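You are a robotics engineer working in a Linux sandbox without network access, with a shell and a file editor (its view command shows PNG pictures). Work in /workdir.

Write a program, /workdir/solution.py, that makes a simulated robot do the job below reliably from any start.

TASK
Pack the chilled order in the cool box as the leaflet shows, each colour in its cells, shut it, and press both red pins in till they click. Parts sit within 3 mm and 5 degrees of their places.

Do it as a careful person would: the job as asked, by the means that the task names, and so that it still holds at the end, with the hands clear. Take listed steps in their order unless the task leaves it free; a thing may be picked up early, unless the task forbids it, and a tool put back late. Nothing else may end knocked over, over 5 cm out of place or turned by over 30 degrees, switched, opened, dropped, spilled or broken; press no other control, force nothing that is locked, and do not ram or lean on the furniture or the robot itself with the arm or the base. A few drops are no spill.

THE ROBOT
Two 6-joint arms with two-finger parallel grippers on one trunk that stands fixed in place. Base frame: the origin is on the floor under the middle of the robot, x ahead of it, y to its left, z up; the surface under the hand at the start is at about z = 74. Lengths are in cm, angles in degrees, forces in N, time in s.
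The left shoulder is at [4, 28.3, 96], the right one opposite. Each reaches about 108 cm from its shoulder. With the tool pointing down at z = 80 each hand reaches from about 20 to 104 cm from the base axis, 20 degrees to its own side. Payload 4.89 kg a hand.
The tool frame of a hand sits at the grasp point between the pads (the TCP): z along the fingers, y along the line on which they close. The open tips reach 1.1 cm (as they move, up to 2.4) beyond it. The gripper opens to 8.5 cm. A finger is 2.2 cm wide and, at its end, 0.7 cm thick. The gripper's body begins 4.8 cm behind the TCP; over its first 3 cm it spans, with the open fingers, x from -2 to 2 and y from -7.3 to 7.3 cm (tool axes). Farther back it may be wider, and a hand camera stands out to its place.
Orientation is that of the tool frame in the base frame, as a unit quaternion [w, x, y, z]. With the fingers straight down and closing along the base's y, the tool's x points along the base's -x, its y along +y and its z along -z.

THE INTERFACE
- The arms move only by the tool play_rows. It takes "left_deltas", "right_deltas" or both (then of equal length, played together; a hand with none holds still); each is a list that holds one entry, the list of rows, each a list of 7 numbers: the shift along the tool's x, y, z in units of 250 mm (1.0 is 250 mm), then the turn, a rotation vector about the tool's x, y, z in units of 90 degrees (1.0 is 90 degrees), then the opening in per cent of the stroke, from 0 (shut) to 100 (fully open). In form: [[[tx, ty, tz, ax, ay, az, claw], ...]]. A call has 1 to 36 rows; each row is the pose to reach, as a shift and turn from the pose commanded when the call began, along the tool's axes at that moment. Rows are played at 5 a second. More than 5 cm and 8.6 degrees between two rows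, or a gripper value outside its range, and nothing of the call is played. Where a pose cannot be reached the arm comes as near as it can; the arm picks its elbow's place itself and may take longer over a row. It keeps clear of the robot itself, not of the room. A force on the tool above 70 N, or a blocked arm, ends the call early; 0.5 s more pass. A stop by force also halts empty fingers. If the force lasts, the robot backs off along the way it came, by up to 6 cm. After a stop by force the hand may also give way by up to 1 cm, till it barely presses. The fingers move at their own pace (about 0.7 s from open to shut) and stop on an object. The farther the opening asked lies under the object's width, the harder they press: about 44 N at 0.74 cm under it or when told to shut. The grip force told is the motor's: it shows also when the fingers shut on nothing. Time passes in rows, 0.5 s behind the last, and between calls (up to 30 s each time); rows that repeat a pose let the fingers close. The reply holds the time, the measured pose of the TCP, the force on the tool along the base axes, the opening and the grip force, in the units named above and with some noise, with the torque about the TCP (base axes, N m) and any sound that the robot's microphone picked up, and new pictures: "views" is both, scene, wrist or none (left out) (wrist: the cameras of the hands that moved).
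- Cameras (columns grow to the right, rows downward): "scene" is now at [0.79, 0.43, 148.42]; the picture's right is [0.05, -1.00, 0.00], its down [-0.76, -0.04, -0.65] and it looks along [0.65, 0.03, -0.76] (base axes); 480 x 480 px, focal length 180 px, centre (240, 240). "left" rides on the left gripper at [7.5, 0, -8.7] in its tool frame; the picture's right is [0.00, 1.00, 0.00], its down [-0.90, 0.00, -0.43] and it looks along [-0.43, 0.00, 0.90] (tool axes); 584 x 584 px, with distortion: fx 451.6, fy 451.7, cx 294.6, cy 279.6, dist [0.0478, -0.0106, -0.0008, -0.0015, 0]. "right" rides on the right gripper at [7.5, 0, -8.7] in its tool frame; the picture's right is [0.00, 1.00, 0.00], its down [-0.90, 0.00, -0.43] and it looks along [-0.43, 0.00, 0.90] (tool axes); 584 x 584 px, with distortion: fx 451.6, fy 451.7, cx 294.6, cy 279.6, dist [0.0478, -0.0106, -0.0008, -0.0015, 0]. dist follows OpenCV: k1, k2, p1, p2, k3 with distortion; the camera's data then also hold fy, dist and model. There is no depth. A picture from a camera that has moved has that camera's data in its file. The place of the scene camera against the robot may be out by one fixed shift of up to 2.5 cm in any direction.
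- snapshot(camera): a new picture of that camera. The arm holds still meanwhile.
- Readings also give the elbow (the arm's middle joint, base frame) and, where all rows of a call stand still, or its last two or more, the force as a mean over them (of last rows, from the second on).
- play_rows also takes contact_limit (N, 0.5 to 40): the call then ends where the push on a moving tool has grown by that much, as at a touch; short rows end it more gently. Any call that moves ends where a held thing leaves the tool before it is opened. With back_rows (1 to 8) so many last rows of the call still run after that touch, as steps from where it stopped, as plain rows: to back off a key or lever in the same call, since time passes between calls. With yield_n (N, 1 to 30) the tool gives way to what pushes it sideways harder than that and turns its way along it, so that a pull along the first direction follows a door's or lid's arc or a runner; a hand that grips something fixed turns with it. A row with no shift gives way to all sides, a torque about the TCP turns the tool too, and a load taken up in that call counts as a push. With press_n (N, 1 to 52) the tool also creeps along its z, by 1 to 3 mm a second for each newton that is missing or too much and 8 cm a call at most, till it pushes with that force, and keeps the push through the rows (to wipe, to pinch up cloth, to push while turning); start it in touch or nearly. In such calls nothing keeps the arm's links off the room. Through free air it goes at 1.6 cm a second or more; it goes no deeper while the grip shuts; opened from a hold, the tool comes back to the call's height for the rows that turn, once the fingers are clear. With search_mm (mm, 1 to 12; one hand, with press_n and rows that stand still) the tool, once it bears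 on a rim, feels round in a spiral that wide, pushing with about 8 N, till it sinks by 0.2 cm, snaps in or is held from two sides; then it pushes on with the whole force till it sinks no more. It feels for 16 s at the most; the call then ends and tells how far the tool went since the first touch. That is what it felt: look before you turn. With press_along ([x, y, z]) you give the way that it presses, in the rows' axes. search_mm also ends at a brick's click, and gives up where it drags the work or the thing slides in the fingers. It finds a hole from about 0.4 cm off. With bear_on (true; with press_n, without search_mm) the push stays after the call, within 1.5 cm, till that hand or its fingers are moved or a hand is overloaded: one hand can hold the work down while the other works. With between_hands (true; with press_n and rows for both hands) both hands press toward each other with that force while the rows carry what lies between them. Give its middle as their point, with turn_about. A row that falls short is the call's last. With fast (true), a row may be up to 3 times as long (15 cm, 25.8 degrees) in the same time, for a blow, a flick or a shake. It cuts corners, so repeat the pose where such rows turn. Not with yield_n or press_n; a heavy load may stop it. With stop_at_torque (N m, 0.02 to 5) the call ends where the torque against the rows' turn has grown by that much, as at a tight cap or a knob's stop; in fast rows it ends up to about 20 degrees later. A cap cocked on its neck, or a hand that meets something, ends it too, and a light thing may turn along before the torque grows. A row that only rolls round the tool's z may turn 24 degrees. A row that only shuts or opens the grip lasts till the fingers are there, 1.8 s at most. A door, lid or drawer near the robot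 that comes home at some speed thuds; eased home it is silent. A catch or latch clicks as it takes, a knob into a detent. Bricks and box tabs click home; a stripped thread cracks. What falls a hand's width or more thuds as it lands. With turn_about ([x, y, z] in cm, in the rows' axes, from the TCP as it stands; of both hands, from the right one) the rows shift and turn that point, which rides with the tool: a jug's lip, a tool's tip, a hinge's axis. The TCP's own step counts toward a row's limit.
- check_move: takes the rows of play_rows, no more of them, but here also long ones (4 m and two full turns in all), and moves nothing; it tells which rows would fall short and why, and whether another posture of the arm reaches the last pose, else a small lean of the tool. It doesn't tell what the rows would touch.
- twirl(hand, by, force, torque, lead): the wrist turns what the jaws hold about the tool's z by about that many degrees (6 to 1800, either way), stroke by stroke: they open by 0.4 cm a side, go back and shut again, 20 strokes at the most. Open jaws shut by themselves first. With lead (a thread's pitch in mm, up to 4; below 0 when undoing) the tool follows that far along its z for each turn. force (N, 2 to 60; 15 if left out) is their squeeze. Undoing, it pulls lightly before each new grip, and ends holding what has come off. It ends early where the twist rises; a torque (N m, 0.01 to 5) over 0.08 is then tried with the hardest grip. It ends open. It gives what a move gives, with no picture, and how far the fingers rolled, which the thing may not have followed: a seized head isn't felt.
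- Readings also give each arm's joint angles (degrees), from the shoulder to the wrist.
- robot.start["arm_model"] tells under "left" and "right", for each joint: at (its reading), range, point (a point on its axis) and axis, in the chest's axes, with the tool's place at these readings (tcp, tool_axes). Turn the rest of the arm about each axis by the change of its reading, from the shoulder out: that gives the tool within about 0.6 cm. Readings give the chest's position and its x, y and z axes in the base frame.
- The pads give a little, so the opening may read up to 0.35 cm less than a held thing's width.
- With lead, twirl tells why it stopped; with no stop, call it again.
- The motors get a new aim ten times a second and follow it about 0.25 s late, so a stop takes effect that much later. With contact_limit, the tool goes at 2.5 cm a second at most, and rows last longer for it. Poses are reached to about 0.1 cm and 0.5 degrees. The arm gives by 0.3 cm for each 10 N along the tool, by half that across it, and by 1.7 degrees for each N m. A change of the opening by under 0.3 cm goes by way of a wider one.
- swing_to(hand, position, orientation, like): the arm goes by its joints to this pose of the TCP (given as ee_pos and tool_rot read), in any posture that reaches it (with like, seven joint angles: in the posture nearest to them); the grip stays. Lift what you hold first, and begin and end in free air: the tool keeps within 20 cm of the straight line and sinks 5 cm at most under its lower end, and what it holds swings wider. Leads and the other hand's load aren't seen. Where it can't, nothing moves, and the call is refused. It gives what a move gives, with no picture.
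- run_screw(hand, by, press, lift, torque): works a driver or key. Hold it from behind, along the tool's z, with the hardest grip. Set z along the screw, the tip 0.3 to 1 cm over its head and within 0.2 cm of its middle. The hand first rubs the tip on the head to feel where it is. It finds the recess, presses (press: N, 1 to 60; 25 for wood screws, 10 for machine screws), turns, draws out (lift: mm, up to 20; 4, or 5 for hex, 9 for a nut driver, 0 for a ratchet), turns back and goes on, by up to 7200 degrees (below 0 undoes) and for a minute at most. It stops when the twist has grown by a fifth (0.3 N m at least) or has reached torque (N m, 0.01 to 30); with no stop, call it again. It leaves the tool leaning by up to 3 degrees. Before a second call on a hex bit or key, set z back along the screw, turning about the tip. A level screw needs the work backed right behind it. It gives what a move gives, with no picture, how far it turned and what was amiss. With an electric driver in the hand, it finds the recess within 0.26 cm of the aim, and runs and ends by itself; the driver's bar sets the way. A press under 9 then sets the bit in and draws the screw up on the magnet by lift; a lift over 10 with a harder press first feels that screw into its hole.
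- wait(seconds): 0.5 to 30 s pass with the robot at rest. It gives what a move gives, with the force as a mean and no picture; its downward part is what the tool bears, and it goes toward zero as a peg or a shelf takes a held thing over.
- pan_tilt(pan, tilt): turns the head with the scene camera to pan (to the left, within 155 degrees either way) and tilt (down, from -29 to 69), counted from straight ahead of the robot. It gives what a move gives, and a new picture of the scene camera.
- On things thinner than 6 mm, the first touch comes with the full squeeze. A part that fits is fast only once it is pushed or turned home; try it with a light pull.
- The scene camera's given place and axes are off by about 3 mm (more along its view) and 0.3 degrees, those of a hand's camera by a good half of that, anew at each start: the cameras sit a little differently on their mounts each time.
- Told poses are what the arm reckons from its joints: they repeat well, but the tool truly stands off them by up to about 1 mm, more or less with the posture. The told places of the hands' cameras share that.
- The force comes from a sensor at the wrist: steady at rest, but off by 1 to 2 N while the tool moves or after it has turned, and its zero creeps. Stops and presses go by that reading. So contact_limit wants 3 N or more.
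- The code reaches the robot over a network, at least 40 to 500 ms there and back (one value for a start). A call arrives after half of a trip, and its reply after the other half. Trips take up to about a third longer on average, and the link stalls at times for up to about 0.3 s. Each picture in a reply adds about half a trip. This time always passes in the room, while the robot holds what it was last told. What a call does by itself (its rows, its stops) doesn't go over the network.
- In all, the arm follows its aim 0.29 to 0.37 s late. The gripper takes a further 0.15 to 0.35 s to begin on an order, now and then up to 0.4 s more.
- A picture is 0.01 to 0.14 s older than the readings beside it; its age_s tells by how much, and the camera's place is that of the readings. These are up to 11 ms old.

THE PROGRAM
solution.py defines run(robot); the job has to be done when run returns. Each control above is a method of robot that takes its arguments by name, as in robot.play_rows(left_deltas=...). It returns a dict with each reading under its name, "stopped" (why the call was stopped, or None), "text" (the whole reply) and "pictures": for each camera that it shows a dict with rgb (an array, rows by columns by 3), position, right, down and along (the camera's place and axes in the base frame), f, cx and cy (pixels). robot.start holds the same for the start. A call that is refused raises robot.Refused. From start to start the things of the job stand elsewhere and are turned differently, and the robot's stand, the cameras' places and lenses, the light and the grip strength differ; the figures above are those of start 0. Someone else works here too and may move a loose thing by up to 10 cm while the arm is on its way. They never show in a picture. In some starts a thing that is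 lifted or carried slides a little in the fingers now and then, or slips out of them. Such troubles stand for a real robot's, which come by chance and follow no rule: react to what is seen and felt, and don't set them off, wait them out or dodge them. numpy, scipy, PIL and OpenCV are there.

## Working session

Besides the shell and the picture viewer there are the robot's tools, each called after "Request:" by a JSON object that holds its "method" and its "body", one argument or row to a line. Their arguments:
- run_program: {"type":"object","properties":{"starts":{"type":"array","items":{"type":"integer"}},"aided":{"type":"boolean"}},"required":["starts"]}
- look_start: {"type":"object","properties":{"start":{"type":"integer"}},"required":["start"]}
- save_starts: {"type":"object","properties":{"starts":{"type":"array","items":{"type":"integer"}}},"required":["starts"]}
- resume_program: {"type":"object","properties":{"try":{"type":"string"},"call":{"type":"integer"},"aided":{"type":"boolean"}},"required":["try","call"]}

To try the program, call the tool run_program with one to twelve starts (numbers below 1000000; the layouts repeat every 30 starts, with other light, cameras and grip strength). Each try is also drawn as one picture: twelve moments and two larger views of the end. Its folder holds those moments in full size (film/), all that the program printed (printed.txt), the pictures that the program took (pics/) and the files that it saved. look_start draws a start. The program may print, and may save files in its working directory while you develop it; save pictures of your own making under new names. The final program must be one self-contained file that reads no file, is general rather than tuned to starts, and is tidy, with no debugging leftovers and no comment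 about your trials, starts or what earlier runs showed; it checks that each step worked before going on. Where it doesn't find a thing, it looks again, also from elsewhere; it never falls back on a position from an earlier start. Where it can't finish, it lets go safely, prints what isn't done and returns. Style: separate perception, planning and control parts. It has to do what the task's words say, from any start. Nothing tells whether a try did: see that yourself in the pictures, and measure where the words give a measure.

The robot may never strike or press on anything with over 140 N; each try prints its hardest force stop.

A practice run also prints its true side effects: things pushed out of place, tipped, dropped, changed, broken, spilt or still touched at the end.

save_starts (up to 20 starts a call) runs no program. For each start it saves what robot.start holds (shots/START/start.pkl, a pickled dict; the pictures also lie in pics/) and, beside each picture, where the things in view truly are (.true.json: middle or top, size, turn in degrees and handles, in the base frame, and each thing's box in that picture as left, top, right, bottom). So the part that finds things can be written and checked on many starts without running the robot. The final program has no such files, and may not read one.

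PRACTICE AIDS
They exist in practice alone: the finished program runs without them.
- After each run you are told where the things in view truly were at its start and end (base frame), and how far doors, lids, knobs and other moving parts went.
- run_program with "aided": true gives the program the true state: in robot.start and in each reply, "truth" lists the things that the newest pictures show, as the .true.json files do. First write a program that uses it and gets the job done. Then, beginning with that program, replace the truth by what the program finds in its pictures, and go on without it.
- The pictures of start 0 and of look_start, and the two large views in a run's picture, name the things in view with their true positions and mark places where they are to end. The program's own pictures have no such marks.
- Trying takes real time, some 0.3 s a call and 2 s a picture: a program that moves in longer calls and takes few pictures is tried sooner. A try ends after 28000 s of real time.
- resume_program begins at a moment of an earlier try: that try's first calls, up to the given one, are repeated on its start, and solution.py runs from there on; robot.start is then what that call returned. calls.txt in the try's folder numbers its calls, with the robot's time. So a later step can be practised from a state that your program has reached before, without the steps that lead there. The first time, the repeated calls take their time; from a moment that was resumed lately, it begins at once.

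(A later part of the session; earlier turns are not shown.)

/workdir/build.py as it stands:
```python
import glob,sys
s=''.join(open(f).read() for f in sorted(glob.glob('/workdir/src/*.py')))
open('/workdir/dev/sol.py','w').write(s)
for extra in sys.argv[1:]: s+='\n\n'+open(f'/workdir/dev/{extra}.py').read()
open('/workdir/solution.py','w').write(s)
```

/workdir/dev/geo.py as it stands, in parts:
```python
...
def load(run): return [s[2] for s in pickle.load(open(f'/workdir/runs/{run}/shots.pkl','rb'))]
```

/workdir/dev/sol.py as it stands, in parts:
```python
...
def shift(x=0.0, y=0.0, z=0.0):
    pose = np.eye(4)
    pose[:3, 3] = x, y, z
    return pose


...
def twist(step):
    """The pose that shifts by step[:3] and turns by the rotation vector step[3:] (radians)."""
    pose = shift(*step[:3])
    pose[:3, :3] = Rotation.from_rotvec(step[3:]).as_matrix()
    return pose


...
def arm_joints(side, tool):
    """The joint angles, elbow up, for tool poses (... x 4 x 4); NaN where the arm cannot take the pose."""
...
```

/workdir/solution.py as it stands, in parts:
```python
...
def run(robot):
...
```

```bash
cd /workdir && cat src/10_geometry.py src/20_models.py
```

```text
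"""Packs the chilled order into the cool box as its leaflet shows, shuts it and pins the lid.

Lengths are in cm, angles in degrees, forces in N. A pose is a 4 x 4 matrix. The "station" frame
has its origin on the floor under the middle of the cool box, x away from the robot, y to the left.

The file has five parts: geometry, models, perception, planning and control; the job comes last.
"""
from dataclasses import dataclass
from functools import cached_property, lru_cache
from itertools import product

import cv2
import numpy as np
from scipy.spatial import ConvexHull
from scipy.spatial.transform import Rotation

# ======================================================================================
# Geometry
# ======================================================================================

UP = np.array([0.0, 0.0, 1.0])


def unit(v):
    return v / np.maximum(np.linalg.norm(v, axis=-1, keepdims=True), 1e-12)


def shift(x=0.0, y=0.0, z=0.0):
    pose = np.eye(4)
    pose[:3, 3] = x, y, z
    return pose


def turn(axis, degrees):
    """The rotation about 'x', 'y' or 'z' as a pose; an array of angles gives an array of poses."""
    angle = np.radians(degrees)
    i, j = {"x": (1, 2), "y": (2, 0), "z": (0, 1)}[axis]
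    pose = np.broadcast_to(np.eye(4), np.shape(angle) + (4, 4)).copy()
    pose[..., i, i] = pose[..., j, j] = np.cos(angle)
    pose[..., j, i] = np.sin(angle)
    pose[..., i, j] = -np.sin(angle)
    return pose


def twist(step):
    """The pose that shifts by step[:3] and turns by the rotation vector step[3:] (radians)."""
    pose = shift(*step[:3])
    pose[:3, :3] = Rotation.from_rotvec(step[3:]).as_matrix()
    return pose


def step_of(pose):
    """The inverse of twist."""
    return np.r_[pose[:3, 3], Rotation.from_matrix(pose[:3, :3]).as_rotvec()]


def inverse(pose):
    return np.linalg.inv(pose)


def apply(pose, points):
    """Points (n x 3) carried by one pose or by an array of poses."""
    return np.asarray(points, float) @ np.swapaxes(pose[..., :3, :3], -1, -2) + pose[..., None, :3, 3]


def moved(pose, offset):
    """The pose shifted along the base axes."""
    return shift(*offset) @ pose


def angle_between(a, b):
    return np.degrees(np.arccos(np.clip(np.sum(unit(a) * unit(b), axis=-1), -1.0, 1.0)))


def straight(start, end, spacing=4.0, turn_spacing=7.0):
    """Evenly spaced poses on the straight way from start (left out) to end."""
    step = step_of(inverse(start) @ end)
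    count = int(max(np.linalg.norm(step[:3]) / spacing, np.degrees(np.linalg.norm(step[3:])) / turn_spacing)) + 1
    return np.array([start @ twist(step * k / count) for k in range(1, count + 1)])


class Piece:
    """A convex piece of one colour (tone)."""

    def __init__(self, points, tone):
        points = np.unique(np.round(points, 6), axis=0)
        hull = ConvexHull(points)
        self.tone = tone
        self.corners = points[hull.vertices]
        self.planes = np.unique(hull.equations.round(5) + 0.0, axis=0)
        normals = hull.equations[:, :3]
        self.edges = np.array([
            [*points[np.delete(simplex, k)], normals[face], normals[other]]
            for face, simplex in enumerate(hull.simplices)
            for k, other in enumerate(hull.neighbors[face])
            if face < other and normals[face] @ normals[other] < 0.9999])

    def distance(self, points):
        """A lower bound on the distance of the points from the piece; below zero inside it."""
        return (points @ self.planes[:, :3].T + self.planes[:, 3]).max(axis=-1)

    def hides(self, points, eye, skin=0.03):
        """Whether the piece lies between each point and the eye."""
        near = points @ self.planes[:, :3].T + self.planes[:, 3] + skin
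        slope = self.planes[:, :3] @ eye + self.planes[:, 3] + skin - near
        crossing = -near / np.where(np.abs(slope) < 1e-9, 1e-9, slope)
        enters = np.where(slope <= -1e-9, crossing, 0.0).max(axis=1)
        leaves = np.where(slope > -1e-9, crossing, 1.0).min(axis=1)
        return np.maximum(enters, 0.0) < np.minimum(leaves, 1.0)


def block(xs, ys, zs, tone=None, rounding=0.0):
    """A box between the given bounds, with rounded edges if asked for."""
    bounds = np.sort([xs, ys, zs], axis=1)
    octant = unit(np.array([d for d in product(range(3), repeat=3) if sum(d) == 2] + [(1, 1, 1)], float))
    points = [bounds.mean(axis=1) + np.array(signs) * (np.ptp(bounds, axis=1) / 2 + rounding * (octant - 1))
              for signs in product((-1, 1), repeat=3)]
    return Piece(np.vstack(points), tone)


def lathe(profile, tone, x=0.0, y=0.0, sides=24):
    """A piece turned about the upright through x, y; the profile lists (radius, height)."""
    angles = np.linspace(0, 2 * np.pi, sides, endpoint=False)
    return Piece([(x + r * np.cos(a), y + r * np.sin(a), z) for r, z in profile for a in angles], tone)


def both(half):
    return -half, half


class Shape:
    """A rigid thing made of convex pieces."""

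    def __init__(self, *pieces):
        self.pieces = pieces
        self.corners = np.vstack([piece.corners for piece in pieces])
        self.low, self.high = self.corners.min(axis=0), self.corners.max(axis=0)
        self.middle = (self.low + self.high) / 2
        self.radius = np.linalg.norm(self.corners - self.middle, axis=1).max()

    def distance(self, points):
        return np.min([piece.distance(points) for piece in self.pieces], axis=0)

    def hides(self, points, eye):
        return np.any([piece.hides(points, eye) for piece in self.pieces], axis=0)

    @cached_property
    def edge_samples(self):
        """Points on the edges, with direction, both face normals, the length stood for and the piece's number."""
        rows = []
        for number, piece in enumerate(self.pieces):
            for a, b, first, second in piece.edges:
                length = np.linalg.norm(b - a)
                count = int(length / 0.35) + 1
                rows += [np.r_[a + (b - a) * (k + 0.5) / count, unit(b - a), first, second, length / count, number]
                         for k in range(count)]
        rows = np.array(rows)
        across = 0.02 * unit(rows[:, 6:9] - rows[:, 9:12])
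        seam = np.zeros(len(rows), bool)
        for number, piece in enumerate(self.pieces):
            alike = np.array([other.tone == piece.tone for other in self.pieces])[rows[:, 13].astype(int)]
            covered = np.minimum(piece.distance(rows[:, :3] + across), piece.distance(rows[:, :3] - across)) < -0.005
            seam |= covered & alike & (rows[:, 13] != number)
        return rows[~seam]

    @cached_property
    def skin(self):
        """Well spread points on the surface, for collision checks."""
        points = np.vstack([self.corners, self.edge_samples[:, :3]])
        _, first = np.unique(np.round(points / max(0.6, self.radius / 7)), axis=0, return_index=True)
        return points[first]


class Body:
    """A shape at a pose."""

    def __init__(self, shape, pose):
        self.shape, self.pose = shape, pose

    @property
    def middle(self):
        return apply(self.pose, [self.shape.middle])[0]

    def distance(self, points, radii=0.0, far=3.0):
        """The gap between the body and each of the balls, counted up to far."""
        local = apply(inverse(self.pose), points)
        radii = np.broadcast_to(radii, len(local))
        gap = np.full(len(local), far)
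        near = np.maximum(self.shape.low - local, local - self.shape.high).max(axis=1) < radii + far
        if near.any():
            gap[near] = np.minimum(self.shape.distance(local[near]) - radii[near], far)
        return gap

    def hides(self, points, eye):
        """Whether the body lies between each point and the eye."""
        sight = points - eye
        reach = np.clip(sight @ (self.middle - eye) / np.sum(sight ** 2, axis=1), 0.0, 1.0)
        near = np.linalg.norm(eye + reach[:, None] * sight - self.middle, axis=1) < self.shape.radius
        hidden = np.zeros(len(points), bool)
        if near.any():
            back = inverse(self.pose)
            hidden[near] = self.shape.hides(apply(back, points[near]), apply(back, [eye])[0])
        return hidden


# ======================================================================================
# Models: the parts, the station, the leaflet's plan and the robot
# ======================================================================================

TABLE_Z, BOARD_Z, FLOOR_Z, RIM_Z, LIP_Z = 74.0, 75.2, 76.7, 82.65, 83.45
TABLE_X, TABLE_Y = (-48.7, 30.0), (-61.5, 57.8)
BOARD_X, BOARD_Y = (-23.1, 10.5), (-43.8, 39.65)
CELL_PITCH, HOLE_Y, LID_EAR = 4.2, 13.8, 1.35
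STRIP_RACKS = {"brown strip": [(-14.0, 8.5), (-19.0, 8.5)], "yellow strip": [(-14.0, -8.0), (-19.0, -8.0)]}
PIN_HOLDERS = [(-7.5, -17.5), (7.5, -17.5)]


@dataclass(frozen=True)
class Grip:
    """A place where the pads may close on a part: on its axis, at this height."""
    height: float
    width: float
    depth: float                # from that place to the fingertips
    spins: tuple = ()           # the hand's possible turns about the axis; none listed means any


@dataclass(frozen=True, eq=False)
class Kind:
    """A kind of part. Its frame has the origin under its foot and z along its upright axis."""
    name: str
    tone: str
    shape: Shape
    grips: tuple
    rests: tuple                # the ways it can rest on a level surface, as rotations
    is_round: bool
    entry: float                # how deep it sits in its place
    lean_limit: float = 35.0    # of the hand against its axis while it is put in

    def resting(self, rest, x, y, yaw, surface):
        """Its pose with its middle over x, y, resting on a surface of that height."""
        pose = turn("z", yaw) @ rest
        middle = apply(pose, [self.shape.middle])[0]
        return moved(pose, (x - middle[0], y - middle[1], surface - apply(pose, self.shape.corners)[:, 2].min()))


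UPRIGHT, ON_SIDE, ON_EDGE = np.eye(4), turn("y", 90), turn("x", 90)


def juice_bottle(name, tone):
    shape = Shape(lathe([(1.52, 0.0), (1.78, 0.3), (1.78, 1.15)], tone),
                  lathe([(1.79, 1.15), (1.79, 4.25)], "white"),
                  lathe([(1.78, 4.25), (1.78, 5.45), (1.35, 6.35), (0.85, 7.2)], tone),
                  lathe([(1.2, 7.2), (1.2, 8.7), (1.1, 8.8)], tone))
    return Kind(name, tone, shape, (Grip(8.0, 2.4, 0.85), Grip(4.6, 3.56, 1.0)), (UPRIGHT, ON_SIDE), True, 5.0)


def grid_strip(name, tone, length, slots):
    """A strip along x, with two slots between the given heights."""
    half, cut = length / 2, CELL_PITCH / 2
    web = (0.0, slots[0]) if slots[0] > 0 else (slots[1], 5.0)
    teeth = [(-half, -cut - 0.18), both(cut - 0.18), (cut + 0.18, half)]
    shape = Shape(block(both(half), both(0.15), web, tone), *[block(xs, both(0.15), slots, tone) for xs in teeth])
    return Kind(name, tone, shape, (Grip(4.1, 0.3, 0.9, (0, 180)),), (UPRIGHT, ON_EDGE), False, 5.0, 20.0)


def ears(zs):
    """The two ears of the box or the lid, with their holes."""
    return [piece for side in (-1, 1) for piece in (
        block(both(2.0), (side * 11.6, side * 15.3), zs, "white"),
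        lathe([(0.45, zs[1] - 0.1), (0.45, zs[1])], "hole", y=side * HOLE_Y, sides=16))]


CARROT = juice_bottle("carrot juice", "orange")
KALE = juice_bottle("kale juice", "green")
BEET = juice_bottle("beet juice", "purple")
LOGGER = Kind("temperature logger", "dark",
              Shape(lathe([(1.42, 0.0), (1.73, 0.3), (1.73, 5.8), (1.19, 6.6)], "dark"),
                    lathe([(1.19, 6.6), (1.19, 8.4), (1.0, 8.6)], "dark")),
              (Grip(7.8, 2.4, 0.85), Grip(4.6, 3.46, 1.0)), (UPRIGHT, ON_SIDE), True, 5.0)
ICE = Kind("ice block", "ice",
           Shape(block(both(1.05), both(2.8), (0.0, 8.4), "ice", rounding=0.42),
                 lathe([(0.68, 8.4), (0.68, 9.05)], "white", sides=16)),
           (Grip(7.55, 2.1, 0.7, (90, 270)), Grip(6.6, 2.1, 1.2, (90, 270)), Grip(7.2, 5.6, 0.7, (0, 180)),
            Grip(6.0, 5.6, 0.6, (0, 180))),
           (UPRIGHT, ON_SIDE, ON_EDGE), False, 6.75, 25.0)
BROWN = grid_strip("brown strip", "brown", 13.25, (2.5, 5.0))
YELLOW = grid_strip("yellow strip", "yellow", 12.15, (0.0, 2.5))
LID = Kind("lid", "white",
           Shape(block(both(8.33), both(11.62), (0.0, 5.03), "white"),
                 block(both(1.17), both(4.97), (5.03, 7.0), "white"), *ears((0.0, LID_EAR))),
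           (Grip(6.3, 2.4, 0.9, (90, 270)),), (UPRIGHT,), False, 3.2, 20.0)
PIN = Kind("pin", "red",
           Shape(lathe([(0.23, 0.0), (0.4, 0.45), (0.4, 2.6)], "red", sides=16),
                 lathe([(1.0, 2.6), (1.0, 3.9), (0.9, 4.0)], "red")),
           (Grip(3.3, 2.0, 0.55),), (UPRIGHT, turn("y", 73.5)), True, 2.6, 75.0)


def cell(row, column):
    return shift(row * CELL_PITCH, column * CELL_PITCH, FLOOR_Z)


# The leaflet's steps in their order: a kind of part and its places in the station frame.
LEAFLET = [
    (BROWN, [cell(side / 2, 0) @ turn("z", 90) for side in (1, -1)]),
    (YELLOW, [cell(0, side / 2) for side in (1, -1)]),
    (ICE, [shift(x, y, FLOOR_Z) @ turn("z", 90) for y in (8.3, -8.3) for x in (3.23, -3.23)]),
    (LOGGER, [cell(0, 0)]),
    (KALE, [cell(1, 0), cell(-1, 0)]),
    (BEET, [cell(0, 1), cell(0, -1)]),
    (CARROT, [cell(row, column) for row in (1, -1) for column in (1, -1)]),
    (LID, [shift(0, 0, RIM_Z)]),
    (PIN, [shift(0, side * HOLE_Y, RIM_Z + LID_EAR - 2.6) for side in (-1, 1)]),
]


def cool_box():
    pieces = [block(both(8.33), both(11.62), (BOARD_Z, FLOOR_Z), "white"), *ears((RIM_Z - 1.4, RIM_Z))]
    for s in (-1, 1):
        pieces += [block((s * 6.17, s * 8.33), both(11.62), (BOARD_Z, RIM_Z), "white"),
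                   block(both(8.33), (s * 9.45, s * 11.62), (BOARD_Z, RIM_Z), "white"),
                   block((s * 6.17, s * 6.93), both(10.2), (RIM_Z, LIP_Z), "white"),
                   block(both(6.93), (s * 9.45, s * 10.2), (RIM_Z, LIP_Z), "white"),
                   block(both(6.17), (s * 6.67, s * 7.15), (FLOOR_Z, FLOOR_Z + 5), "white"),
                   block(both(0.3), (s * 7.15, s * 9.45), (FLOOR_Z, FLOOR_Z + 5), "white")]
        pieces += [block(xs, (s * 6.15, s * 6.67), (FLOOR_Z, FLOOR_Z + 5), "white")
                   for xs in ((-6.17, -2.28), both(1.92), (2.28, 6.17))]
    return Shape(*pieces)


def fittings():
    """The wooden things on the board: strip racks, ice racks, pin holders and the box's corner blocks."""
    shapes = [Shape(*[block((x + s * 0.2, x + s * 0.8), (y - 4.4, y + 4.4), (BOARD_Z, 76.3), "wood") for s in (-1, 1)])
              for places in STRIP_RACKS.values() for x, y in places]
    shapes.append(Shape(*[block((-19.8, -15.8), (y - 0.22, y + 0.22), (BOARD_Z, 76.5), "wood")
                          for first in (-19.15, -25.3, -31.4, -37.55) for y in (first, first - 2.68)]))
    shapes += [Shape(block((x - 1.6, x + 1.6), (y - 1.6, y + 1.6), (BOARD_Z, 78.2), "wood")) for x, y in PIN_HOLDERS]
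    shapes += [Shape(block((a * 8.4, a * 9.4), (b * 9.0, b * 12.7), (BOARD_Z, 77.2), "wood"),
                     block((a * 5.7, a * 9.4), (b * 11.7, b * 12.7), (BOARD_Z, 77.2), "wood"))
               for a, b in product((-1, 1), repeat=2)]
    return shapes


BOX = cool_box()
TABLE = Shape(block((TABLE_X[0], TABLE_X[1] + 10), (TABLE_Y[0], 150.0), (60.0, TABLE_Z), "wood"))
BOARD = Shape(block(BOARD_X, BOARD_Y, (TABLE_Z, BOARD_Z), "mat"))
LEAFLET_STAND = Shape(Piece([(x, y, z) for y in (-22.8, 19.2) for x, z in ((11.2, 74.0), (25.8, 100.6), (30.0, 74.0))],
                            "white"))
ROOM = [Shape(block((-160.0, -33.0), (-110.0, -63.8), (0.0, 200.0))),       # storage rack
        Shape(block((32.0, 60.0), (-110.0, 150.0), (0.0, 200.0))),          # back wall
        Shape(block((-160.0, 60.0), (-130.0, -100.0), (0.0, 200.0))),       # side wall
        Shape(block((-10.0, 60.0), (-70.0, 150.0), (144.0, 200.0)))]        # wall shelf
ON_TABLE = [BOX, LEAFLET_STAND, *fittings()]
CLUTTER = Shape(block(TABLE_X, TABLE_Y, (TABLE_Z, 85.0)))                   # where loose things may be

SIDES = {"left": 1, "right": -1}
UPPER_ARM, FOREARM, ARM_OFFSET, WRIST_LINK, HAND_LINK = 42.5, 39.2, 13.4, 10.0, 24.2
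JOINT_LOW = np.array([-100.0, -60.0, 14.0, -50.0, 22.0, -168.0])
JOINT_HIGH = np.array([100.0, 100.0, 152.0, 260.0, 158.0, 168.0])
STROKE = 8.5
POINTING_DOWN = turn("y", 180)
TRUNK = Body(Shape(block((-20.0, 22.0), both(55.0), (0.0, 82.0)), block(both(8.0), both(7.0), (0.0, 160.0))), np.eye(4))


def shoulder(side):
    return np.array([6.0, 42.0 * SIDES[side], 96.0])


def arm_frames(side, joints):
    """The frames at the shoulder, elbow, first wrist joint and tool, for joint angles (... x 6)."""
    s, q = SIDES[side], np.moveaxis(np.asarray(joints, float), -1, 0)
    upper = shift(*shoulder(side)) @ turn("z", -s * q[0]) @ turn("y", q[1])
    elbow = upper @ shift(z=UPPER_ARM) @ turn("y", q[2])
    wrist = elbow @ shift(0, -s * ARM_OFFSET, FOREARM) @ turn("y", -q[3])
    tool = (wrist @ shift(WRIST_LINK) @ turn("x", s * q[4]) @ turn("y", q[5]) @ turn("x", s * 90) @ turn("z", 180)
            @ shift(z=HAND_LINK))
    return upper, elbow, wrist, tool


def arm_joints(side, tool):
    """The joint angles, elbow up, for tool poses (... x 4 x 4); NaN where the arm cannot take the pose."""
    s, along = SIDES[side], tool[..., :3, 2]
    centre = tool[..., :3, 3] - HAND_LINK * along - shoulder(side)
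    with np.errstate(invalid="ignore"):
        pan = (np.arctan2(centre[..., 1], centre[..., 0])
               + s * np.arcsin(ARM_OFFSET / np.hypot(centre[..., 0], centre[..., 1])))
        ahead = np.stack([np.cos(pan), np.sin(pan), 0 * pan], axis=-1)
        across = np.cross(UP, ahead)
        link = unit(np.cross(along, across))
        wrist = centre - WRIST_LINK * link
        out, high = np.sum(wrist * ahead, axis=-1), wrist[..., 2]
        bend = np.arccos((out ** 2 + high ** 2 - UPPER_ARM ** 2 - FOREARM ** 2) / (2 * UPPER_ARM * FOREARM))
        lift = np.arctan2(out, high) - np.arctan2(FOREARM * np.sin(bend), UPPER_ARM + FOREARM * np.cos(bend))
        pitch = lift + bend + np.arctan2(link[..., 2], np.sum(link * ahead, axis=-1))
        sway = np.arccos(-s * np.sum(along * across, axis=-1))
        roll = -s * np.arctan2(np.sum(link * tool[..., :3, 1], axis=-1), -np.sum(link * tool[..., :3, 0], axis=-1))
        joints = np.degrees(np.stack([-s * pan, lift, bend, pitch, sway, roll], axis=-1))
        possible = np.all((joints >= JOINT_LOW) & (joints <= JOINT_HIGH), axis=-1)
    return np.where(possible[..., None], joints, np.nan)


def fingertip(opening):
    """How far the fingertips reach beyond the TCP."""
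    return float(np.interp(opening, [0.0, 1.2, 2.4, 4.0, 5.6, 7.0, 8.5], [2.39, 2.42, 2.38, 2.23, 1.96, 1.6, 1.07]))


@lru_cache(maxsize=None)
def hand_balls(opening):
    """Balls (x, y, z, radius) in the tool frame that fill the gripper, with its camera."""
    half, tip = opening / 2, fingertip(opening)
    knuckle, heel = np.array([half + 0.9, tip - 4.4]), np.array([half + 2.5, tip - 4.9])
    crank = np.array([5.4 + opening * 0.13, -6.4 - opening * 0.3])
    finger = [(x, half + y, tip, 0.0) for x in (-1.1, 0.0, 1.1) for y in (0.0, 0.7)]
    finger += [(x, half + 0.35, tip - z, 0.35) for x in (-0.78, 0.0, 0.78) for z in (0.35, 1.0, 1.7, 2.4, 3.2)]
    finger += [(x, half + 0.95, tip - z, 0.35) for x in (-0.35, 0.35) for z in (1.05, 1.8, 2.6, 3.3)]
    finger += [(x, *(knuckle + k * ((1.3, -6.8) - knuckle)), 0.85) for x in (-1.2, 0.0, 1.2) for k in (0, 0.3, 0.6)]
    finger += [(x, *(heel + k * (crank - heel)), 0.95) for x in (-0.6, 0.6) for k in (0, 0.25, 0.5, 0.75, 1)]
    body = [(0.0, y, -6.9, 2.2) for y in (-2.2, 0.0, 2.2)] + [(0.0, 0.0, -z, 4.4) for z in (12, 15, 18)]
    body += [(-4.3, y, -z, 1.9) for y in (-0.8, 0.8) for z in (8.4, 10.3)]
    camera = [(5.3, 0.0, -11.0, 1.5)] + [(8.1, y, -9.2, 2.3) for y in (-1.0, 1.0)]
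    return np.array(finger + [(x, -y, z, r) for x, y, z, r in finger] + body + camera)


def link_balls(side, joints):
    """Centres (... x n x 3) and radii of balls that fill the arm's links with a margin; the wrist comes first."""
    s = SIDES[side]
    upper, elbow, wrist, tool = arm_frames(side, joints)
    groups = [(tool, [(0, 0, -z) for z in (21, 24, 27)], 5.0),
              (wrist, [(x, 0, 0) for x in (-2, 2, 6)] + [(0, s * y, 0) for y in (4, 8, 12, 15)], 5.0),
              (elbow, [(0, -s * 0.7, z) for z in np.linspace(8, FOREARM, 11)], 5.0),
              (upper, [(0, -s * y, UPPER_ARM) for y in (0, 7, 14)], 7.0),
              (upper, [(0, -s * 13.8, z) for z in np.linspace(0, 36, 7)], 6.5)]
    return (np.concatenate([apply(frame, centres) for frame, centres, _ in groups], axis=-2),
            np.concatenate([np.full(len(centres), radius) for _, centres, radius in groups]))


class Part(Body):
    """A part of the order, where it was last seen."""

    def __init__(self, kind, pose):
        super().__init__(kind.shape, pose)
        self.kind = kind
        self.packed = False

    @property
    def tilt(self):
        return angle_between(self.pose[:3, 2], UP)


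class Scene:
    """What is known of the workplace: where the station is, and the parts found so far."""

    def __init__(self, station):
        self.station = station
        self.parts = []

    def bodies(self, shapes):
        return [Body(shape, self.station) for shape in shapes]

    def obstacles(self, without=None):
        return [TRUNK, *self.bodies([TABLE, BOARD, *ON_TABLE, *ROOM]), *(p for p in self.parts if p is not without)]

    def local(self, points):
        return apply(inverse(self.station), points)

    def surface(self, point):
        """The height of the board or the table under a point."""
        x, y, _ = self.local([point])[0]
        return BOARD_Z if BOARD_X[0] < x < BOARD_X[1] and BOARD_Y[0] < y < BOARD_Y[1] else TABLE_Z
```

```bash
cd /workdir && cat src/30_perception.py src/40_planning.py src/50_control.py dev/survey.py
```

```text
class Camera:
    def __init__(self, picture, tool):
        self.mount = inverse(tool) @ told_pose(picture)
def told_pose(picture):
    pose = shift(*picture["position"])
    pose[:3, :3] = Rotation.from_matrix(np.array([picture["right"], picture["down"], picture["along"]]).T).as_matrix()
    return pose
class View:
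    def __init__(self, picture, camera, width): self.picture=picture; self.width=width
# ======================================================================================
# Planning: clearance, routes, viewpoints, grasps and the moves that bring a part to its place
# ======================================================================================

PARKED = {"left": np.array([-22.0, -18.0, 108.0, 90.0, 90.0, 0.0]), "right": np.array([0.0, -25.0, 112.0, 87.0, 90.0, 0.0])}
PICK_PLAY, RELEASE_PLAY = 1.3, 0.6      # how much wider than the part the fingers are opened
STANDOFF = 3.5                          # the last stretch of an approach runs along the fingers
LEANS = np.arange(-135, 136, 7.5)


class Trouble(Exception):
    """A step that did not work out."""


@dataclass(frozen=True)
class Load:
    """A part in the fingers, with its pose in the tool frame."""
    kind: Kind
    grip: Grip
    in_hand: np.ndarray

    @property
    def skin(self):
        return apply(self.in_hand, self.kind.shape.skin)


@dataclass(frozen=True)
class Hold:
    """One way in which a hand can take or set down a part at a given pose."""
    side: str
    grip: Grip
    lean: float
    pose: np.ndarray
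    tool: np.ndarray
    cost: float


def clearance(side, joints, opening, bodies, load=None, other=None):
    """The smallest gap, up to 3 cm, between the arm (with its load) and the bodies, for each posture."""
    gaps = np.full(len(joints), -np.inf)
    possible = ~np.isnan(joints[:, 0])
    if not possible.any():
        return gaps
    tools = arm_frames(side, joints[possible])[3]
    balls = hand_balls(round(opening, 1))
    if load is not None:
        balls = np.vstack([balls, np.pad(load.skin, ((0, 0), (0, 1)))])
    links, link_radii = link_balls(side, joints[possible])
    centres = np.concatenate([apply(tools, balls[:, :3]), links], axis=1)
    radii = np.r_[balls[:, 3], link_radii]

    def gap_to(mine, theirs, their_radii):
        apart = np.linalg.norm(centres[:, mine, None] - theirs[..., None, :, :], axis=-1)
        return (apart - radii[mine, None] - their_radii).min(axis=(1, 2))

    big = np.flatnonzero(radii > 0.9)
    gap = np.minimum(3.0, gap_to(big[big < len(balls)], links[:, 10:], link_radii[10:]))
    if other is not None:
        gap = np.minimum(gap, gap_to(big, *other))
    flat, flat_radii = centres.reshape(-1, 3), np.tile(radii, len(centres))
    low = flat[:, 2] - flat_radii
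    order = np.argsort(low)
    for body in bodies:
        top = apply(body.pose, body.shape.corners)[:, 2].max()
        near = order[:np.searchsorted(low, top + 3.0, sorter=order)]
        np.minimum.at(gap, near // len(radii), body.distance(flat[near], flat_radii[near]))
    gaps[possible] = gap
    return gaps


def arm_balls(side, joints):
    """The whole arm as balls, for the other arm to keep away from."""
    centres, radii = link_balls(side, joints)
    hand = apply(arm_frames(side, joints)[3], [(0, 0, -4), (0, 0, -13)])
    return np.vstack([centres, hand]), np.r_[radii, 11.0, 11.0]


def opposite(side):
    return "left" if side == "right" else "right"


def sweep(side, start, end):
    """Postures on the straight way in joint space, one row of motion apart."""
    tools = arm_frames(side, np.linspace(start, end, 13))[3]
    travel = np.linalg.norm(np.diff(tools[:, :3, 3], axis=0), axis=1).max() * 12
    rotation = np.degrees(Rotation.from_matrix(inverse(tools[:-1])[:, :3, :3] @ tools[1:, :3, :3]).magnitude()).max() * 12
    return np.linspace(start, end, int(max(travel / 4.4, rotation / 7.8)) + 2)[1:]


def lifted(side, tool, rise):
    """The pose so much higher, drawn in toward the shoulder as far as the arm's reach demands; or None."""
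    inward = unit((shoulder(side) - tool[:3, 3]) * (1, 1, 0))
    options = np.array([moved(tool, rise * UP + draw * inward) for draw in np.linspace(0, rise, 9)])
    reachable = np.flatnonzero(~np.isnan(arm_joints(side, options)[:, 0]))
    return options[reachable[0]] if len(reachable) else None


class Planner:
    """Plans for one arm at a time; the other one is taken to be parked."""

    def __init__(self, scene):
        self.scene = scene

    def gaps(self, side, tools, opening, bodies, load=None):
        parked = arm_balls(opposite(side), PARKED[opposite(side)])
        return clearance(side, arm_joints(side, tools), opening, bodies, load, parked)

    def transit_bodies(self, without=None):
        return self.scene.obstacles(without) + self.scene.bodies([CLUTTER])

    def route(self, side, start, end, opening, other, load=None, without=None):
        """Tool poses that lead from one posture to another above everything on the table."""
        bodies = self.transit_bodies(without)
        nodes = [start, end]
        for joints, rise in product((start, end), (5.0, 12.0, 20.0)):
            tool = lifted(side, arm_frames(side, joints)[3], rise)
            if tool is not None:
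                nodes.append(arm_joints(side, tool))
        nodes += [np.array([pan, 10.0, 85.0, 95.0, 90.0, roll])
                  for pan in {start[0], end[0], 15.0} for roll in {start[5], end[5]}]
        margin = min(1.2, clearance(side, np.array([start, end]), opening, bodies, load, other).min() - 0.2)
        queue, settled = [(0, (0,))], set()
        while queue:
            queue.sort()
            rows, way = queue.pop(0)
            if way[-1] in settled:
                continue
            if len(way) > 1:
                stretch = sweep(side, nodes[way[-2]], nodes[way[-1]])
                if clearance(side, stretch, opening, bodies, load, other).min() < margin:
                    continue
            if way[-1] == 1:
                return arm_frames(side, np.vstack([sweep(side, nodes[a], nodes[b]) for a, b in zip(way, way[1:])]))[3]
            settled.add(way[-1])
            queue += [(rows + 1 + len(sweep(side, nodes[way[-1]], nodes[k])), way + (k,))
                      for k in range(len(nodes)) if k not in settled]
        raise Trouble(f"the {side} arm has no free way")

    def way_out(self, side, tool, opening, load=None, without=None, rise=0.0):
        """The corners of the way from a low pose up to where the hand can travel freely, or None.

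        An empty hand first backs off along its fingers; a loaded one first goes straight up by rise."""
        corners = [tool, moved(tool, rise * UP) if load is not None else tool @ shift(z=-STANDOFF)]
        tops = [top for top in (lifted(side, corners[1], extra) for extra in np.arange(0.0, 20.0, 1.0)) if top is not None]
        if not tops:
            return None
        free = np.flatnonzero(self.gaps(side, np.array(tops), opening, self.transit_bodies(without), load) > 1.0)
        if not len(free):
            return None
        corners.append(tops[free[0]])
        way = np.vstack([corners[1:2], straight(corners[1], corners[2], 1.0)])
        if self.gaps(side, way, opening, self.scene.obstacles(without), load).min() < -0.1:
            return None
        return corners

    def viewpoint(self, side, mount, target, distance, heading, lean, avoid=()):
        """A tool pose whose camera sees the target, as near as may be to the view asked for; or None.

        The camera looks along the heading; lean tips the hand that way. Lines of sight to avoid may be listed."""
        turns, tips, extra = np.array(list(product(range(-180, 180, 15), range(-20, 51, 10), (-3, 0, 5)))).T
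        rotations = turn("z", heading + turns) @ turn("y", -(lean + tips)) @ POINTING_DOWN
        sight = (rotations @ mount)[:, :3, :3] @ (0.0, -np.sin(np.radians(8)), np.cos(np.radians(8)))
        eyes = target - (distance + extra)[:, None] * sight
        tools = rotations.copy()
        tools[:, :3, 3] = eyes - rotations[:, :3, :3] @ mount[:3, 3]
        cost = np.abs(turns) / 30 + np.abs(tips) / 12 + np.abs(extra) / 4
        for line in avoid:
            cost += np.maximum(0.0, 30.0 - angle_between(sight, line)) / 5
        cost[np.isnan(arm_joints(side, tools)[:, 0])] = np.inf
        order = np.argsort(cost)[:np.isfinite(cost).sum()]
        screens = [body for body in self.scene.obstacles() if body.distance(np.array([target]))[0] > 0.5]
        for batch in np.array_split(order, len(order) // 20 + 1):
            for k, gap in zip(batch, self.gaps(side, tools[batch], STROKE, self.transit_bodies())):
                if gap > 1.5 and not any(body.hides(np.array([target]), eyes[k])[0] for body in screens):
                    return tools[k]
        return None


# ======================================================================================
# Control: one arm with its gripper and camera
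# ======================================================================================


class Dropped(Trouble):
    """The part has left the fingers."""


class Arm:
    """Moves one arm and keeps its latest readings."""

    def __init__(self, robot, side):
        self.robot, self.side = robot, side
        self.opening = STROKE
        self.load = None
        self.read(robot.start)
        self.camera = Camera(robot.start["pictures"][side], self.tool)

    def read(self, reply):
        w, x, y, z = reply[f"{self.side}_tool_rot"]
        self.tool = shift(*reply[f"{self.side}_ee_pos"])
        self.tool[:3, :3] = Rotation.from_quat([x, y, z, w]).as_matrix()
        self.joints = np.delete(reply[f"{self.side}_joint angles"], 2)
        self.force = np.array(reply[f"{self.side}_contact_force"])
        self.width = reply[f"{self.side}_grip_width"]
        self.squeeze = reply[f"{self.side}_grasp_force"]
        self.reply = reply

    def play(self, poses, rest=1, look=False, **options):
        """Plays the tool poses, then rests for some rows. Returns why the robot stopped early, if it did."""
        poses = list(poses) + [poses[-1]] * rest
        while poses:
            batch, poses = (poses, []) if len(poses) <= 22 else (poses[:20], poses[20:])
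            steps = [step_of(inverse(self.tool) @ pose) for pose in batch]
            rows = [[*map(float, step[:3] / 25), *map(float, step[3:] / (np.pi / 2)), 100 * self.opening / STROKE]
                    for step in steps]
            if look and not poses:
                options["views"] = "wrist"
            self.read(self.robot.play_rows(**{f"{self.side}_deltas": [rows]}, **options))
            if self.reply["stopped"]:
                return self.reply["stopped"]
        return None

    def follow(self, poses, look=False):
        """Plays poses through free air; anything in the way is trouble."""
        stopped = self.play(poses, rest=2 if look else 1, look=look)
        if stopped:
            raise Trouble(f"the {self.side} arm was stopped: {stopped}")
        if np.linalg.norm(self.tool[:3, 3] - poses[-1][:3, 3]) > 1.0:
            raise Trouble(f"the {self.side} arm fell short")

    def view(self):
        """The picture that came with the last move, or else a new one."""
        pictures = self.reply.get("pictures") or {}
        if self.side not in pictures:
            pictures = self.robot.snapshot(camera=self.side)["pictures"]
        return View(pictures[self.side], self.camera, self.width)


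import pickle,time
BOXV={'left':[((0,0,82),28,0,-10),((0,0,82),27,-70,0),((0,0,82),27,-140,0),((0,0,82),28,70,0)],
      'right':[((0,-5,82),28,30,0),((0,-5,82),27,100,0),((0,-5,82),28,-40,0),((0,-5,82),28,160,0)]}
SURV={'left':[((-27,8,74),42,0,0),((-24,36,74),42,0,0),((-4,32,75),42,0,0),((-10,28,75),42,-80,0),((-28,14,75),42,-80,0)],
      'right':[((-28,-14,74),42,0,0),((-26,-42,74),42,-10,0),((-8,-26,75),42,0,0),((-4,-46,75),42,-20,0),((12,-36,75),40,-10,10),((4,-32,75),42,80,0),((-20,-28,75),42,80,0),((-4,-42,75),42,-80,0)]}
def run(robot):
    t=[x for x in robot.start['truth'] if 'brown' in x['name']][0]['centre']
    scene=Scene(shift(t[0]+14,t[1]-8.5,0)); P=Planner(scene)
    arms={s:Arm(robot,s) for s in SIDES}
    out=[]
    def go(a,q,look=False):
        o=arms[opposite(a.side)]
        a.follow(P.route(a.side,a.joints,q,STROKE,arm_balls(o.side,o.joints)),look)
    t0=time.time()
    go(arms['right'],PARKED['right'])
    for s in('left','right'):
        a=arms[s]
        for tag,L in(('box',BOXV),('surv',SURV)):
          for tg,d,h,l in L[s]:
            T=P.viewpoint(s,a.camera.mount,apply(scene.station,[tg])[0],d,h,l)
            if T is None: print('no view',s,tg,h); continue
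            go(a,arm_joints(s,T),True); v=a.view()
            out.append(dict(tag=tag,side=s,pic=v.picture,tool=a.tool,width=a.width,want=T))
        go(a,PARKED[s])
    pickle.dump((robot.start,out),open('survey.pkl','wb'))
    print('wall',round(time.time()-t0),'cpu',round(time.process_time()),'start',round(t0)%100000)
```

View /workdir/start0/pics/000_scene.png

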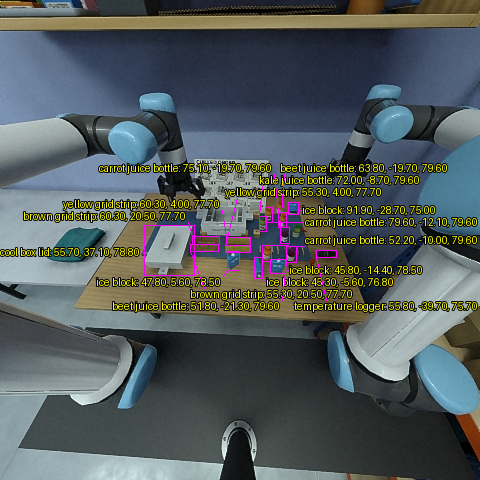

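```bash
cd /workdir && ls runs runs/005_start0 runs/005_start0/pics | head -80; cat dev/meas.py dev/geo.py dev/mont.py; ls shots/0 shots/0/pics
```

```text
runs:
002_start1
003_start0
004_start0
005_start0

runs/005_start0:
calls.txt
film
film.png
pics
printed.txt
shots.pkl
solution.py

runs/005_start0/pics:
000_left.json
000_left.png
000_right.json
000_right.png
000_scene.json
000_scene.png
001_scene.json
001_scene.png
002_scene.json
002_scene.png
003_scene.json
003_scene.png
004_scene.json
004_scene.png
005_scene.json
005_scene.png
010_left.json
010_left.png
013_left.json
013_left.png
017_left.json
017_left.png
020_left.json
020_left.png
024_left.json
024_left.png
026_left.json
026_left.png
029_left.json
029_left.png
from geo import *
from scipy.ndimage import map_coordinates, gaussian_filter
from scipy.optimize import least_squares
def seg(a,b,step=0.3,m=0.15,n=None):
    a=np.array(a,float);b=np.array(b,float);L=np.linalg.norm(b-a); t=(b-a)/L
    u=np.linspace(m/L,1-m/L,n or 10); return np.c_[a+u[:,None]*(b-a),np.tile(t,(len(u),1))]
def rect(x0,x1,y0,y1,z,n=20):
    c=[(x0,y0,z),(x1,y0,z),(x1,y1,z),(x0,y1,z)]; return np.vstack([seg(c[i],c[(i+1)%4],n=n) for i in range(4)])
def circ(x,y,z,r,n=16):
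    a=np.arange(n)*2*np.pi/n; return np.c_[x+r*np.cos(a),y+r*np.sin(a),np.full(n,z),-np.sin(a),np.cos(a),np.zeros(n)]
def hidden(X,eye,boxes,eps=0.04):
    d=eye-X; out=np.zeros(len(X),bool)
    for b in boxes:
        lo=np.array(b[::2])+eps;hi=np.array(b[1::2])-eps
        t0=(lo-X)/d;t1=(hi-X)/d
        tn=np.minimum(t0,t1).max(1);tf=np.maximum(t0,t1).min(1)
        out|=(tn<tf)&(tf>0)
    return out
def fingers(uv):
    u,v=uv.T
    return (u<8)|(u>576)|(v<8)|(v>550)|((v>330)&((u<150)|(u>435)))
def corrected(p,c,dp=np.zeros(3)):
    R=camR(p); q=dict(p); q['position']=p['position']+R.T@c[:3]+dp
    R2=Rot.from_rotvec(c[3:6]).as_matrix()@R; q['right'],q['down'],q['along']=R2; return q
def fit(P,model,par,fixed=(),cal=None,rngs=(8,5,3,2,2),freecal=True,jitter=0.03,verbose=True,minstr=2.5):
    par=dict(par); names=[k for k in par if k not in fixed]; n=len(names)
    x=np.r_[[par[k] for k in names],np.zeros(6) if cal is None else cal,np.zeros(3*len(P))]; x0=x.copy()
    G=[gaussian_filter(np.sqrt(p['rgb'].astype(float))*16,(0.7,0.7,0)) for p in P]
    def un(x): return {**par,**dict(zip(names,x))},[corrected(p,x[n:n+6],x[n+6+3*i:n+9+3*i]) for i,p in enumerate(P)]
    for rg in rngs:
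        q,Q=un(x); M=[]
        for p,g in zip(Q,G):
            E,B=model(q,p['position'])
            uv=proj(p,E[:,:3]); t=proj(p,E[:,:3]+0.05*E[:,3:])-uv; t/=np.linalg.norm(t,axis=1)[:,None]+1e-9; nn=np.c_[-t[:,1],t[:,0]]
            ok=~fingers(uv)&~hidden(E[:,:3],p['position'],B)
            s=np.arange(-rg-1,rg+1.01,0.25)
            pr=0
            for o in(-1.5,0,1.5):
                pts=uv[:,None]+s[None,:,None]*nn[:,None]+o*t[:,None]
                pr=pr+np.stack([map_coordinates(g[...,c],[pts[...,1],pts[...,0]],order=1,mode='nearest') for c in range(3)],-1)/3
            gr=np.sqrt(((pr[:,4:]-pr[:,:-4])**2).mean(-1)); s2=s[2:-2]
            pk=np.zeros_like(gr);pk[:,1:-1]=gr[:,1:-1]*((gr[:,1:-1]>=gr[:,2:])&(gr[:,1:-1]>=gr[:,:-2]))
            k=(np.sqrt(pk)*np.exp(-(s2/rg)**2)).argmax(1); ok&=pk[np.arange(len(k)),k]>minstr
            M.append((ok,(uv+s2[k][:,None]*nn)[ok],nn[ok]))
        def res(x):
            q,Q=un(x); r=[]
            for p,(ok,tg,nn) in zip(Q,M):
                E,_=model(q,p['position']) if getattr(model,'view',0) or not r else (E,0)
                r.append(((proj(p,E[ok,:3])-tg)*nn).sum(1))
            w=np.r_[np.full(n,1/1.),np.full(3,1/.1 if freecal else 1e3),np.full(3,1/.002 if freecal else 1e5),np.full(3*len(P),1/jitter)]
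            return np.r_[np.concatenate(r),(x-x0)*w]
        r0=res(x); J=np.stack([(res(x+1e-4*e)-r0)/1e-4 for e in np.eye(len(x))],1); dx=np.zeros(len(x))
        for it in range(6):
            r=r0+J@dx; w=1/(1+(r/max(.5,rg/3))**2); w[:-len(x)]*=.3; w[-len(x):]=1
            dx=-np.linalg.solve(J.T@(J*w[:,None]),J.T@(w*r0))
        x=x+dx
    q,Q=un(x)
    if verbose: print({k:round(float(v),3) for k,v in q.items()},'\ncal',x[n:n+3],np.degrees(x[n+3:n+6]),'med res',np.median(abs(r)).round(2),'jit',x[n+6:].std().round(3))
    return q,Q,x[n:n+6]
def overlay(p,model,q,sc=2,crop=None):
    E,B=model(q,p['position']); uv=proj(p,E[:,:3]); ok=~hidden(E[:,:3],p['position'],B)
    im=cv2.resize((255*(p['rgb']/255.)**.7).astype(np.uint8),None,fx=sc,fy=sc,interpolation=cv2.INTER_CUBIC)
    for u,v in (uv[ok]+.5)*sc-.5: cv2.circle(im,(int(round(u)),int(round(v))),1,(255,0,255),-1)
    if crop:
        lo=np.clip((uv[ok].min(0)-10)*sc,0,None).astype(int);hi=((uv[ok].max(0)+10)*sc).astype(int); im=im[lo[1]:hi[1],lo[0]:hi[0]]
    return im[::-1,::-1].copy()
def place(E,B,q):
    R=Rot.from_euler('z',q.get('yaw',0),degrees=True).as_matrix(); c=np.array([q['x'],q['y'],0])
    return np.c_[E[:,:3]@R.T+c,E[:,3:]@R.T],[(b[0]+c[0],b[1]+c[0],b[2]+c[1],b[3]+c[1],b[4],b[5]) for b in B]
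import numpy as np, cv2, pickle
from scipy.spatial.transform import Rotation as Rot
np.set_printoptions(precision=2,suppress=True,linewidth=170)
def camR(p): return np.array([p['right'],p['down'],p['along']],float)
def K(p): return np.array([[p['f'],0,p['cx']],[0,p.get('fy',p['f']),p['cy']],[0,0,1.]])
def D(p): return np.array(p.get('dist',np.zeros(5)),float)
def proj(p,X):
    X=np.asarray(X,float); c=(X.reshape(-1,3)-p['position'])@camR(p).T
    z=np.maximum(c[:,2],1e-3); x,y=c[:,0]/z,c[:,1]/z; k1,k2,p1,p2,k3=D(p); r2=np.minimum(x*x+y*y,3)
    s=1+k1*r2+k2*r2*r2
    u=x*s+2*p1*x*y+p2*(r2+2*x*x); v=y*s+p1*(r2+2*y*y)+2*p2*x*y
    return np.c_[u*p['f']+p['cx'],v*p.get('fy',p['f'])+p['cy']].reshape(X.shape[:-1]+(2,))
def ray(p,uv):
    n=cv2.undistortPoints(np.array(uv,float).reshape(-1,1,2),K(p),D(p)).reshape(-1,2)
    d=np.c_[n,np.ones(len(n))]@camR(p); return d/np.linalg.norm(d,axis=1)[:,None]
def onplane(p,uv,val,ax=2):
    d=ray(p,uv); t=(val-p['position'][ax])/d[:,ax]; return p['position']+d*t[:,None]
def tri(obs):
    A=np.zeros((3,3));b=np.zeros(3)
    for p,uv in obs:
        d=ray(p,[uv])[0]; M=np.eye(3)-np.outer(d,d); A+=M; b+=M@p['position']
    X=np.linalg.solve(A,b); return X,[float(np.linalg.norm(proj(p,X)-uv).round(1)) for p,uv in obs]
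def ortho(p,origin,ex,ey,xr,yr,s=40,grid=1.0,gamma=0.7):
    """plane picture: columns along ex, rows along -ey, with labelled ticks"""
    a=np.arange(xr[0],xr[1],1/s); b=np.arange(yr[1],yr[0],-1/s)
    X=np.array(origin,float)+a[None,:,None]*np.array(ex,float)+b[:,None,None]*np.array(ey,float)
    uv=proj(p,X).astype(np.float32)
    im=cv2.remap(p['rgb'],uv[...,0],uv[...,1],cv2.INTER_CUBIC)
    im=(255*(im/255.)**gamma).astype(np.uint8); ov=im.copy()
    for x in np.arange(np.ceil(xr[0]/grid)*grid,xr[1],grid):
        c=int(round((x-xr[0])*s)); cv2.line(ov,(c,0),(c,im.shape[0]),(255,0,255),1); cv2.putText(im,f'{x:g}',(c+2,10),0,0.35,(255,255,0)); cv2.putText(ov,f'{x:g}',(c+2,10),0,0.35,(255,255,0))
    for y in np.arange(np.ceil(yr[0]/grid)*grid,yr[1],grid):
        r=int(round((yr[1]-y)*s)); cv2.line(ov,(0,r),(im.shape[1],r),(255,0,255),1); cv2.putText(im,f'{y:g}',(0,r-2),0,0.35,(255,255,0)); cv2.putText(ov,f'{y:g}',(0,r-2),0,0.35,(255,255,0))
    return cv2.addWeighted(im,0.7,ov,0.3,0)
def save(name,ims,cols=None):
    ims=ims if isinstance(ims,list) else [ims]; cols=cols or len(ims)
    h=max(i.shape[0] for i in ims); w=max(i.shape[1] for i in ims)
    W=np.zeros((h*((len(ims)+cols-1)//cols),w*cols,3),np.uint8)
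    for k,i in enumerate(ims): W[(k//cols)*h:(k//cols)*h+i.shape[0],(k%cols)*w:(k%cols)*w+i.shape[1]]=i
    cv2.imwrite(name,W[...,::-1])
def load(run): return [s[2] for s in pickle.load(open(f'/workdir/runs/{run}/shots.pkl','rb'))]
import sys
from PIL import Image
# usage: mont.py out cols scale rot180 files...
out,cols,sc,rot=sys.argv[1],int(sys.argv[2]),float(sys.argv[3]),int(sys.argv[4])
ims=[Image.open(f).convert('RGB') for f in sys.argv[5:]]
ims=[im.rotate(180) if rot else im for im in ims]
ims=[im.resize((int(im.width*sc),int(im.height*sc)),Image.LANCZOS) for im in ims]
w=max(i.width for i in ims);h=max(i.height for i in ims)
W=Image.new('RGB',(cols*w,((len(ims)+cols-1)//cols)*h))
for i,im in enumerate(ims): W.paste(im,((i%cols)*w,(i//cols)*h))
W.save(out)
shots/0:
pics
start.pkl

shots/0/pics:
000_left.json
000_left.png
000_left.true.json
000_right.json
000_right.png
000_right.true.json
000_scene.json
000_scene.png
000_scene.true.json
```

```bash
cd /workdir && cat > dev/mock.py <<'EOF'
"""Kinematic mock robot (no pictures) for offline tests of planning."""
import sys; sys.path.insert(0,'/workdir/dev')
import numpy as np, pickle, copy
from scipy.spatial.transform import Rotation as Rot
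import sol as S
class Mock:
    def __init__(s,n):
        s.start=pickle.load(open(f'/workdir/shots/{n}/start.pkl','rb'))
        import json,glob
        tr={}
        s.start['truth']=json.load(open(f'/workdir/shots/{n}/pics/000_scene.true.json'))
        s.r=copy.copy(s.start); s.rows=0; s.calls=0
    def play_rows(s,**k):
        s.calls+=1
        for side in('left','right'):
            if side+'_deltas' in k:
                w,x,y,z=s.r[side+'_tool_rot']; T=S.shift(*s.r[side+'_ee_pos']); T[:3,:3]=Rot.from_quat([x,y,z,w]).as_matrix()
                rows=k[side+'_deltas'][0]; s.rows+=len(rows); r=np.array(rows[-1])
                T=T@S.twist(np.r_[r[:3]*25,r[3:6]*np.pi/2]); q=Rot.from_matrix(T[:3,:3]).as_quat()
                s.r=copy.copy(s.r); s.r[side+'_ee_pos']=T[:3,3]; s.r[side+'_tool_rot']=np.roll(q,1); s.r[side+'_joint angles']=np.insert(S.arm_joints(side,T),2,0)
        s.r['stopped']=None
        return s.r
EOF
python3 - <<'EOF'
import json
t=json.load(open('/workdir/shots/0/pics/000_scene.true.json')); print(type(t)); print(t if isinstance(t,list) and 0 else str(t)[:1200])
EOF
```

```text
<class 'dict'>
{'time_s': 0.0, 'things': [{'name': 'cool box lid', 'centre': [55.7, 37.1, 78.8], 'size': [30.6, 16.7, 7.2], 'yaw': 180.0, 'tilt': 0, 'foot_top_z': [75.2, 82.4], 'box': [144, 225, 194, 275]}, {'name': 'ice block', 'centre': [47.8, 5.6, 78.5], 'size': [2.1, 5.6, 9.1], 'yaw': 44.0, 'tilt': 0, 'foot_top_z': [74.0, 83.1], 'box': [227, 251, 239, 270]}, {'name': 'ice block', 'centre': [45.3, -5.6, 76.8], 'size': [2.1, 5.6, 9.1], 'yaw': -81.0, 'tilt': 90, 'foot_top_z': [74.0, 79.6], 'box': [254, 257, 262, 278]}, {'name': 'ice block', 'centre': [91.9, -28.7, 75.0], 'size': [2.1, 5.6, 9.1], 'yaw': -105.0, 'tilt': 90, 'foot_top_z': [74.0, 76.1], 'box': [288, 202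, 298, 214]}, {'name': 'ice block', 'centre': [45.8, -14.4, 78.5], 'size': [2.1, 5.6, 9.1], 'yaw': 177.0, 'tilt': 0, 'foot_top_z': [74.0, 83.1], 'box': [270, 259, 285, 273]}, {'name': 'brown grid strip', 'centre': [60.3, 20.5, 77.7], 'size': [13.3, 0.3, 5.0], 'yaw': -90.0, 'tilt': 0, 'foot_top_z': [75.2, 80.2], 'box': [192, 236, 219, 244]}, {'name': 'yellow grid strip', 'centre': [60.3, 4.0, 77.7], 'size': [12.2, 0.3, 5.0], 'yaw': -90.0, 'tilt': 0, 'foot_top_z': [75.2, 80.2], 'box': [226, 237, 250, 245]}, {'name': 'brown grid strip', 
```

```bash
cd /workdir && sed -i "s|json.load(open(f'/workdir/shots/{n}/pics/000_scene.true.json'))|json.load(open(f'/workdir/shots/{n}/pics/000_scene.true.json'))['things']|" dev/mock.py && cat > dev/t_survey.py <<'EOF'
import sys; sys.path.insert(0,'/workdir'); sys.path.insert(0,'/workdir/dev')
import solution as S, mock, numpy as np, traceback,os
os.chdir('/tmp')
np.set_printoptions(precision=1,suppress=True)
for n in range(20):
    m=mock.Mock(n)
    try: S.run(m); print(n,m.rows,m.calls)
    except S.Trouble as e:
        tb=sys.exc_info()[2]
        while tb.tb_next: tb=tb.tb_next
        L=tb.tb_frame.f_locals; print(n,e,L['start'],L['end'],L['margin'],L['settled'],len(L['nodes']))
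EOF
python3 build.py survey && time python3 dev/t_survey.py
```

```text
wall 1 cpu 2 start 75911
0 321 28
wall 1 cpu 3 start 75912
1 325 28
wall 1 cpu 4 start 75913
2 315 28
wall 1 cpu 5 start 75914
3 323 28
wall 1 cpu 6 start 75915
4 314 28
wall 1 cpu 7 start 75916
5 320 28
wall 1 cpu 8 start 75917
6 324 28
wall 1 cpu 9 start 75918
7 317 28
wall 1 cpu 10 start 75919
8 322 28
wall 1 cpu 11 start 75920
9 326 28
wall 1 cpu 12 start 75921
10 320 28
11 the right arm has no free way [-16.    4.7  89.8  94.5  90.  -15.9] [  0. -25. 112.  87.  90.   0.] 0.7185076127649836 {0, 8, 9, 10, 11, 12, 13} 14
wall 1 cpu 13 start 75922
12 316 28
wall 1 cpu 14 start 75923
13 320 28
wall 1 cpu 15 start 75924
14 318 28
wall 1 cpu 15 start 75925
15 315 28
wall 1 cpu 16 start 75926
16 320 28
wall 1 cpu 17 start 75927
17 320 28
wall 1 cpu 18 start 75928
18 319 28
wall 1 cpu 19 start 75929
19 325 28
real	0m19.463s
user	0m19.135s
sys	0m0.314s
```

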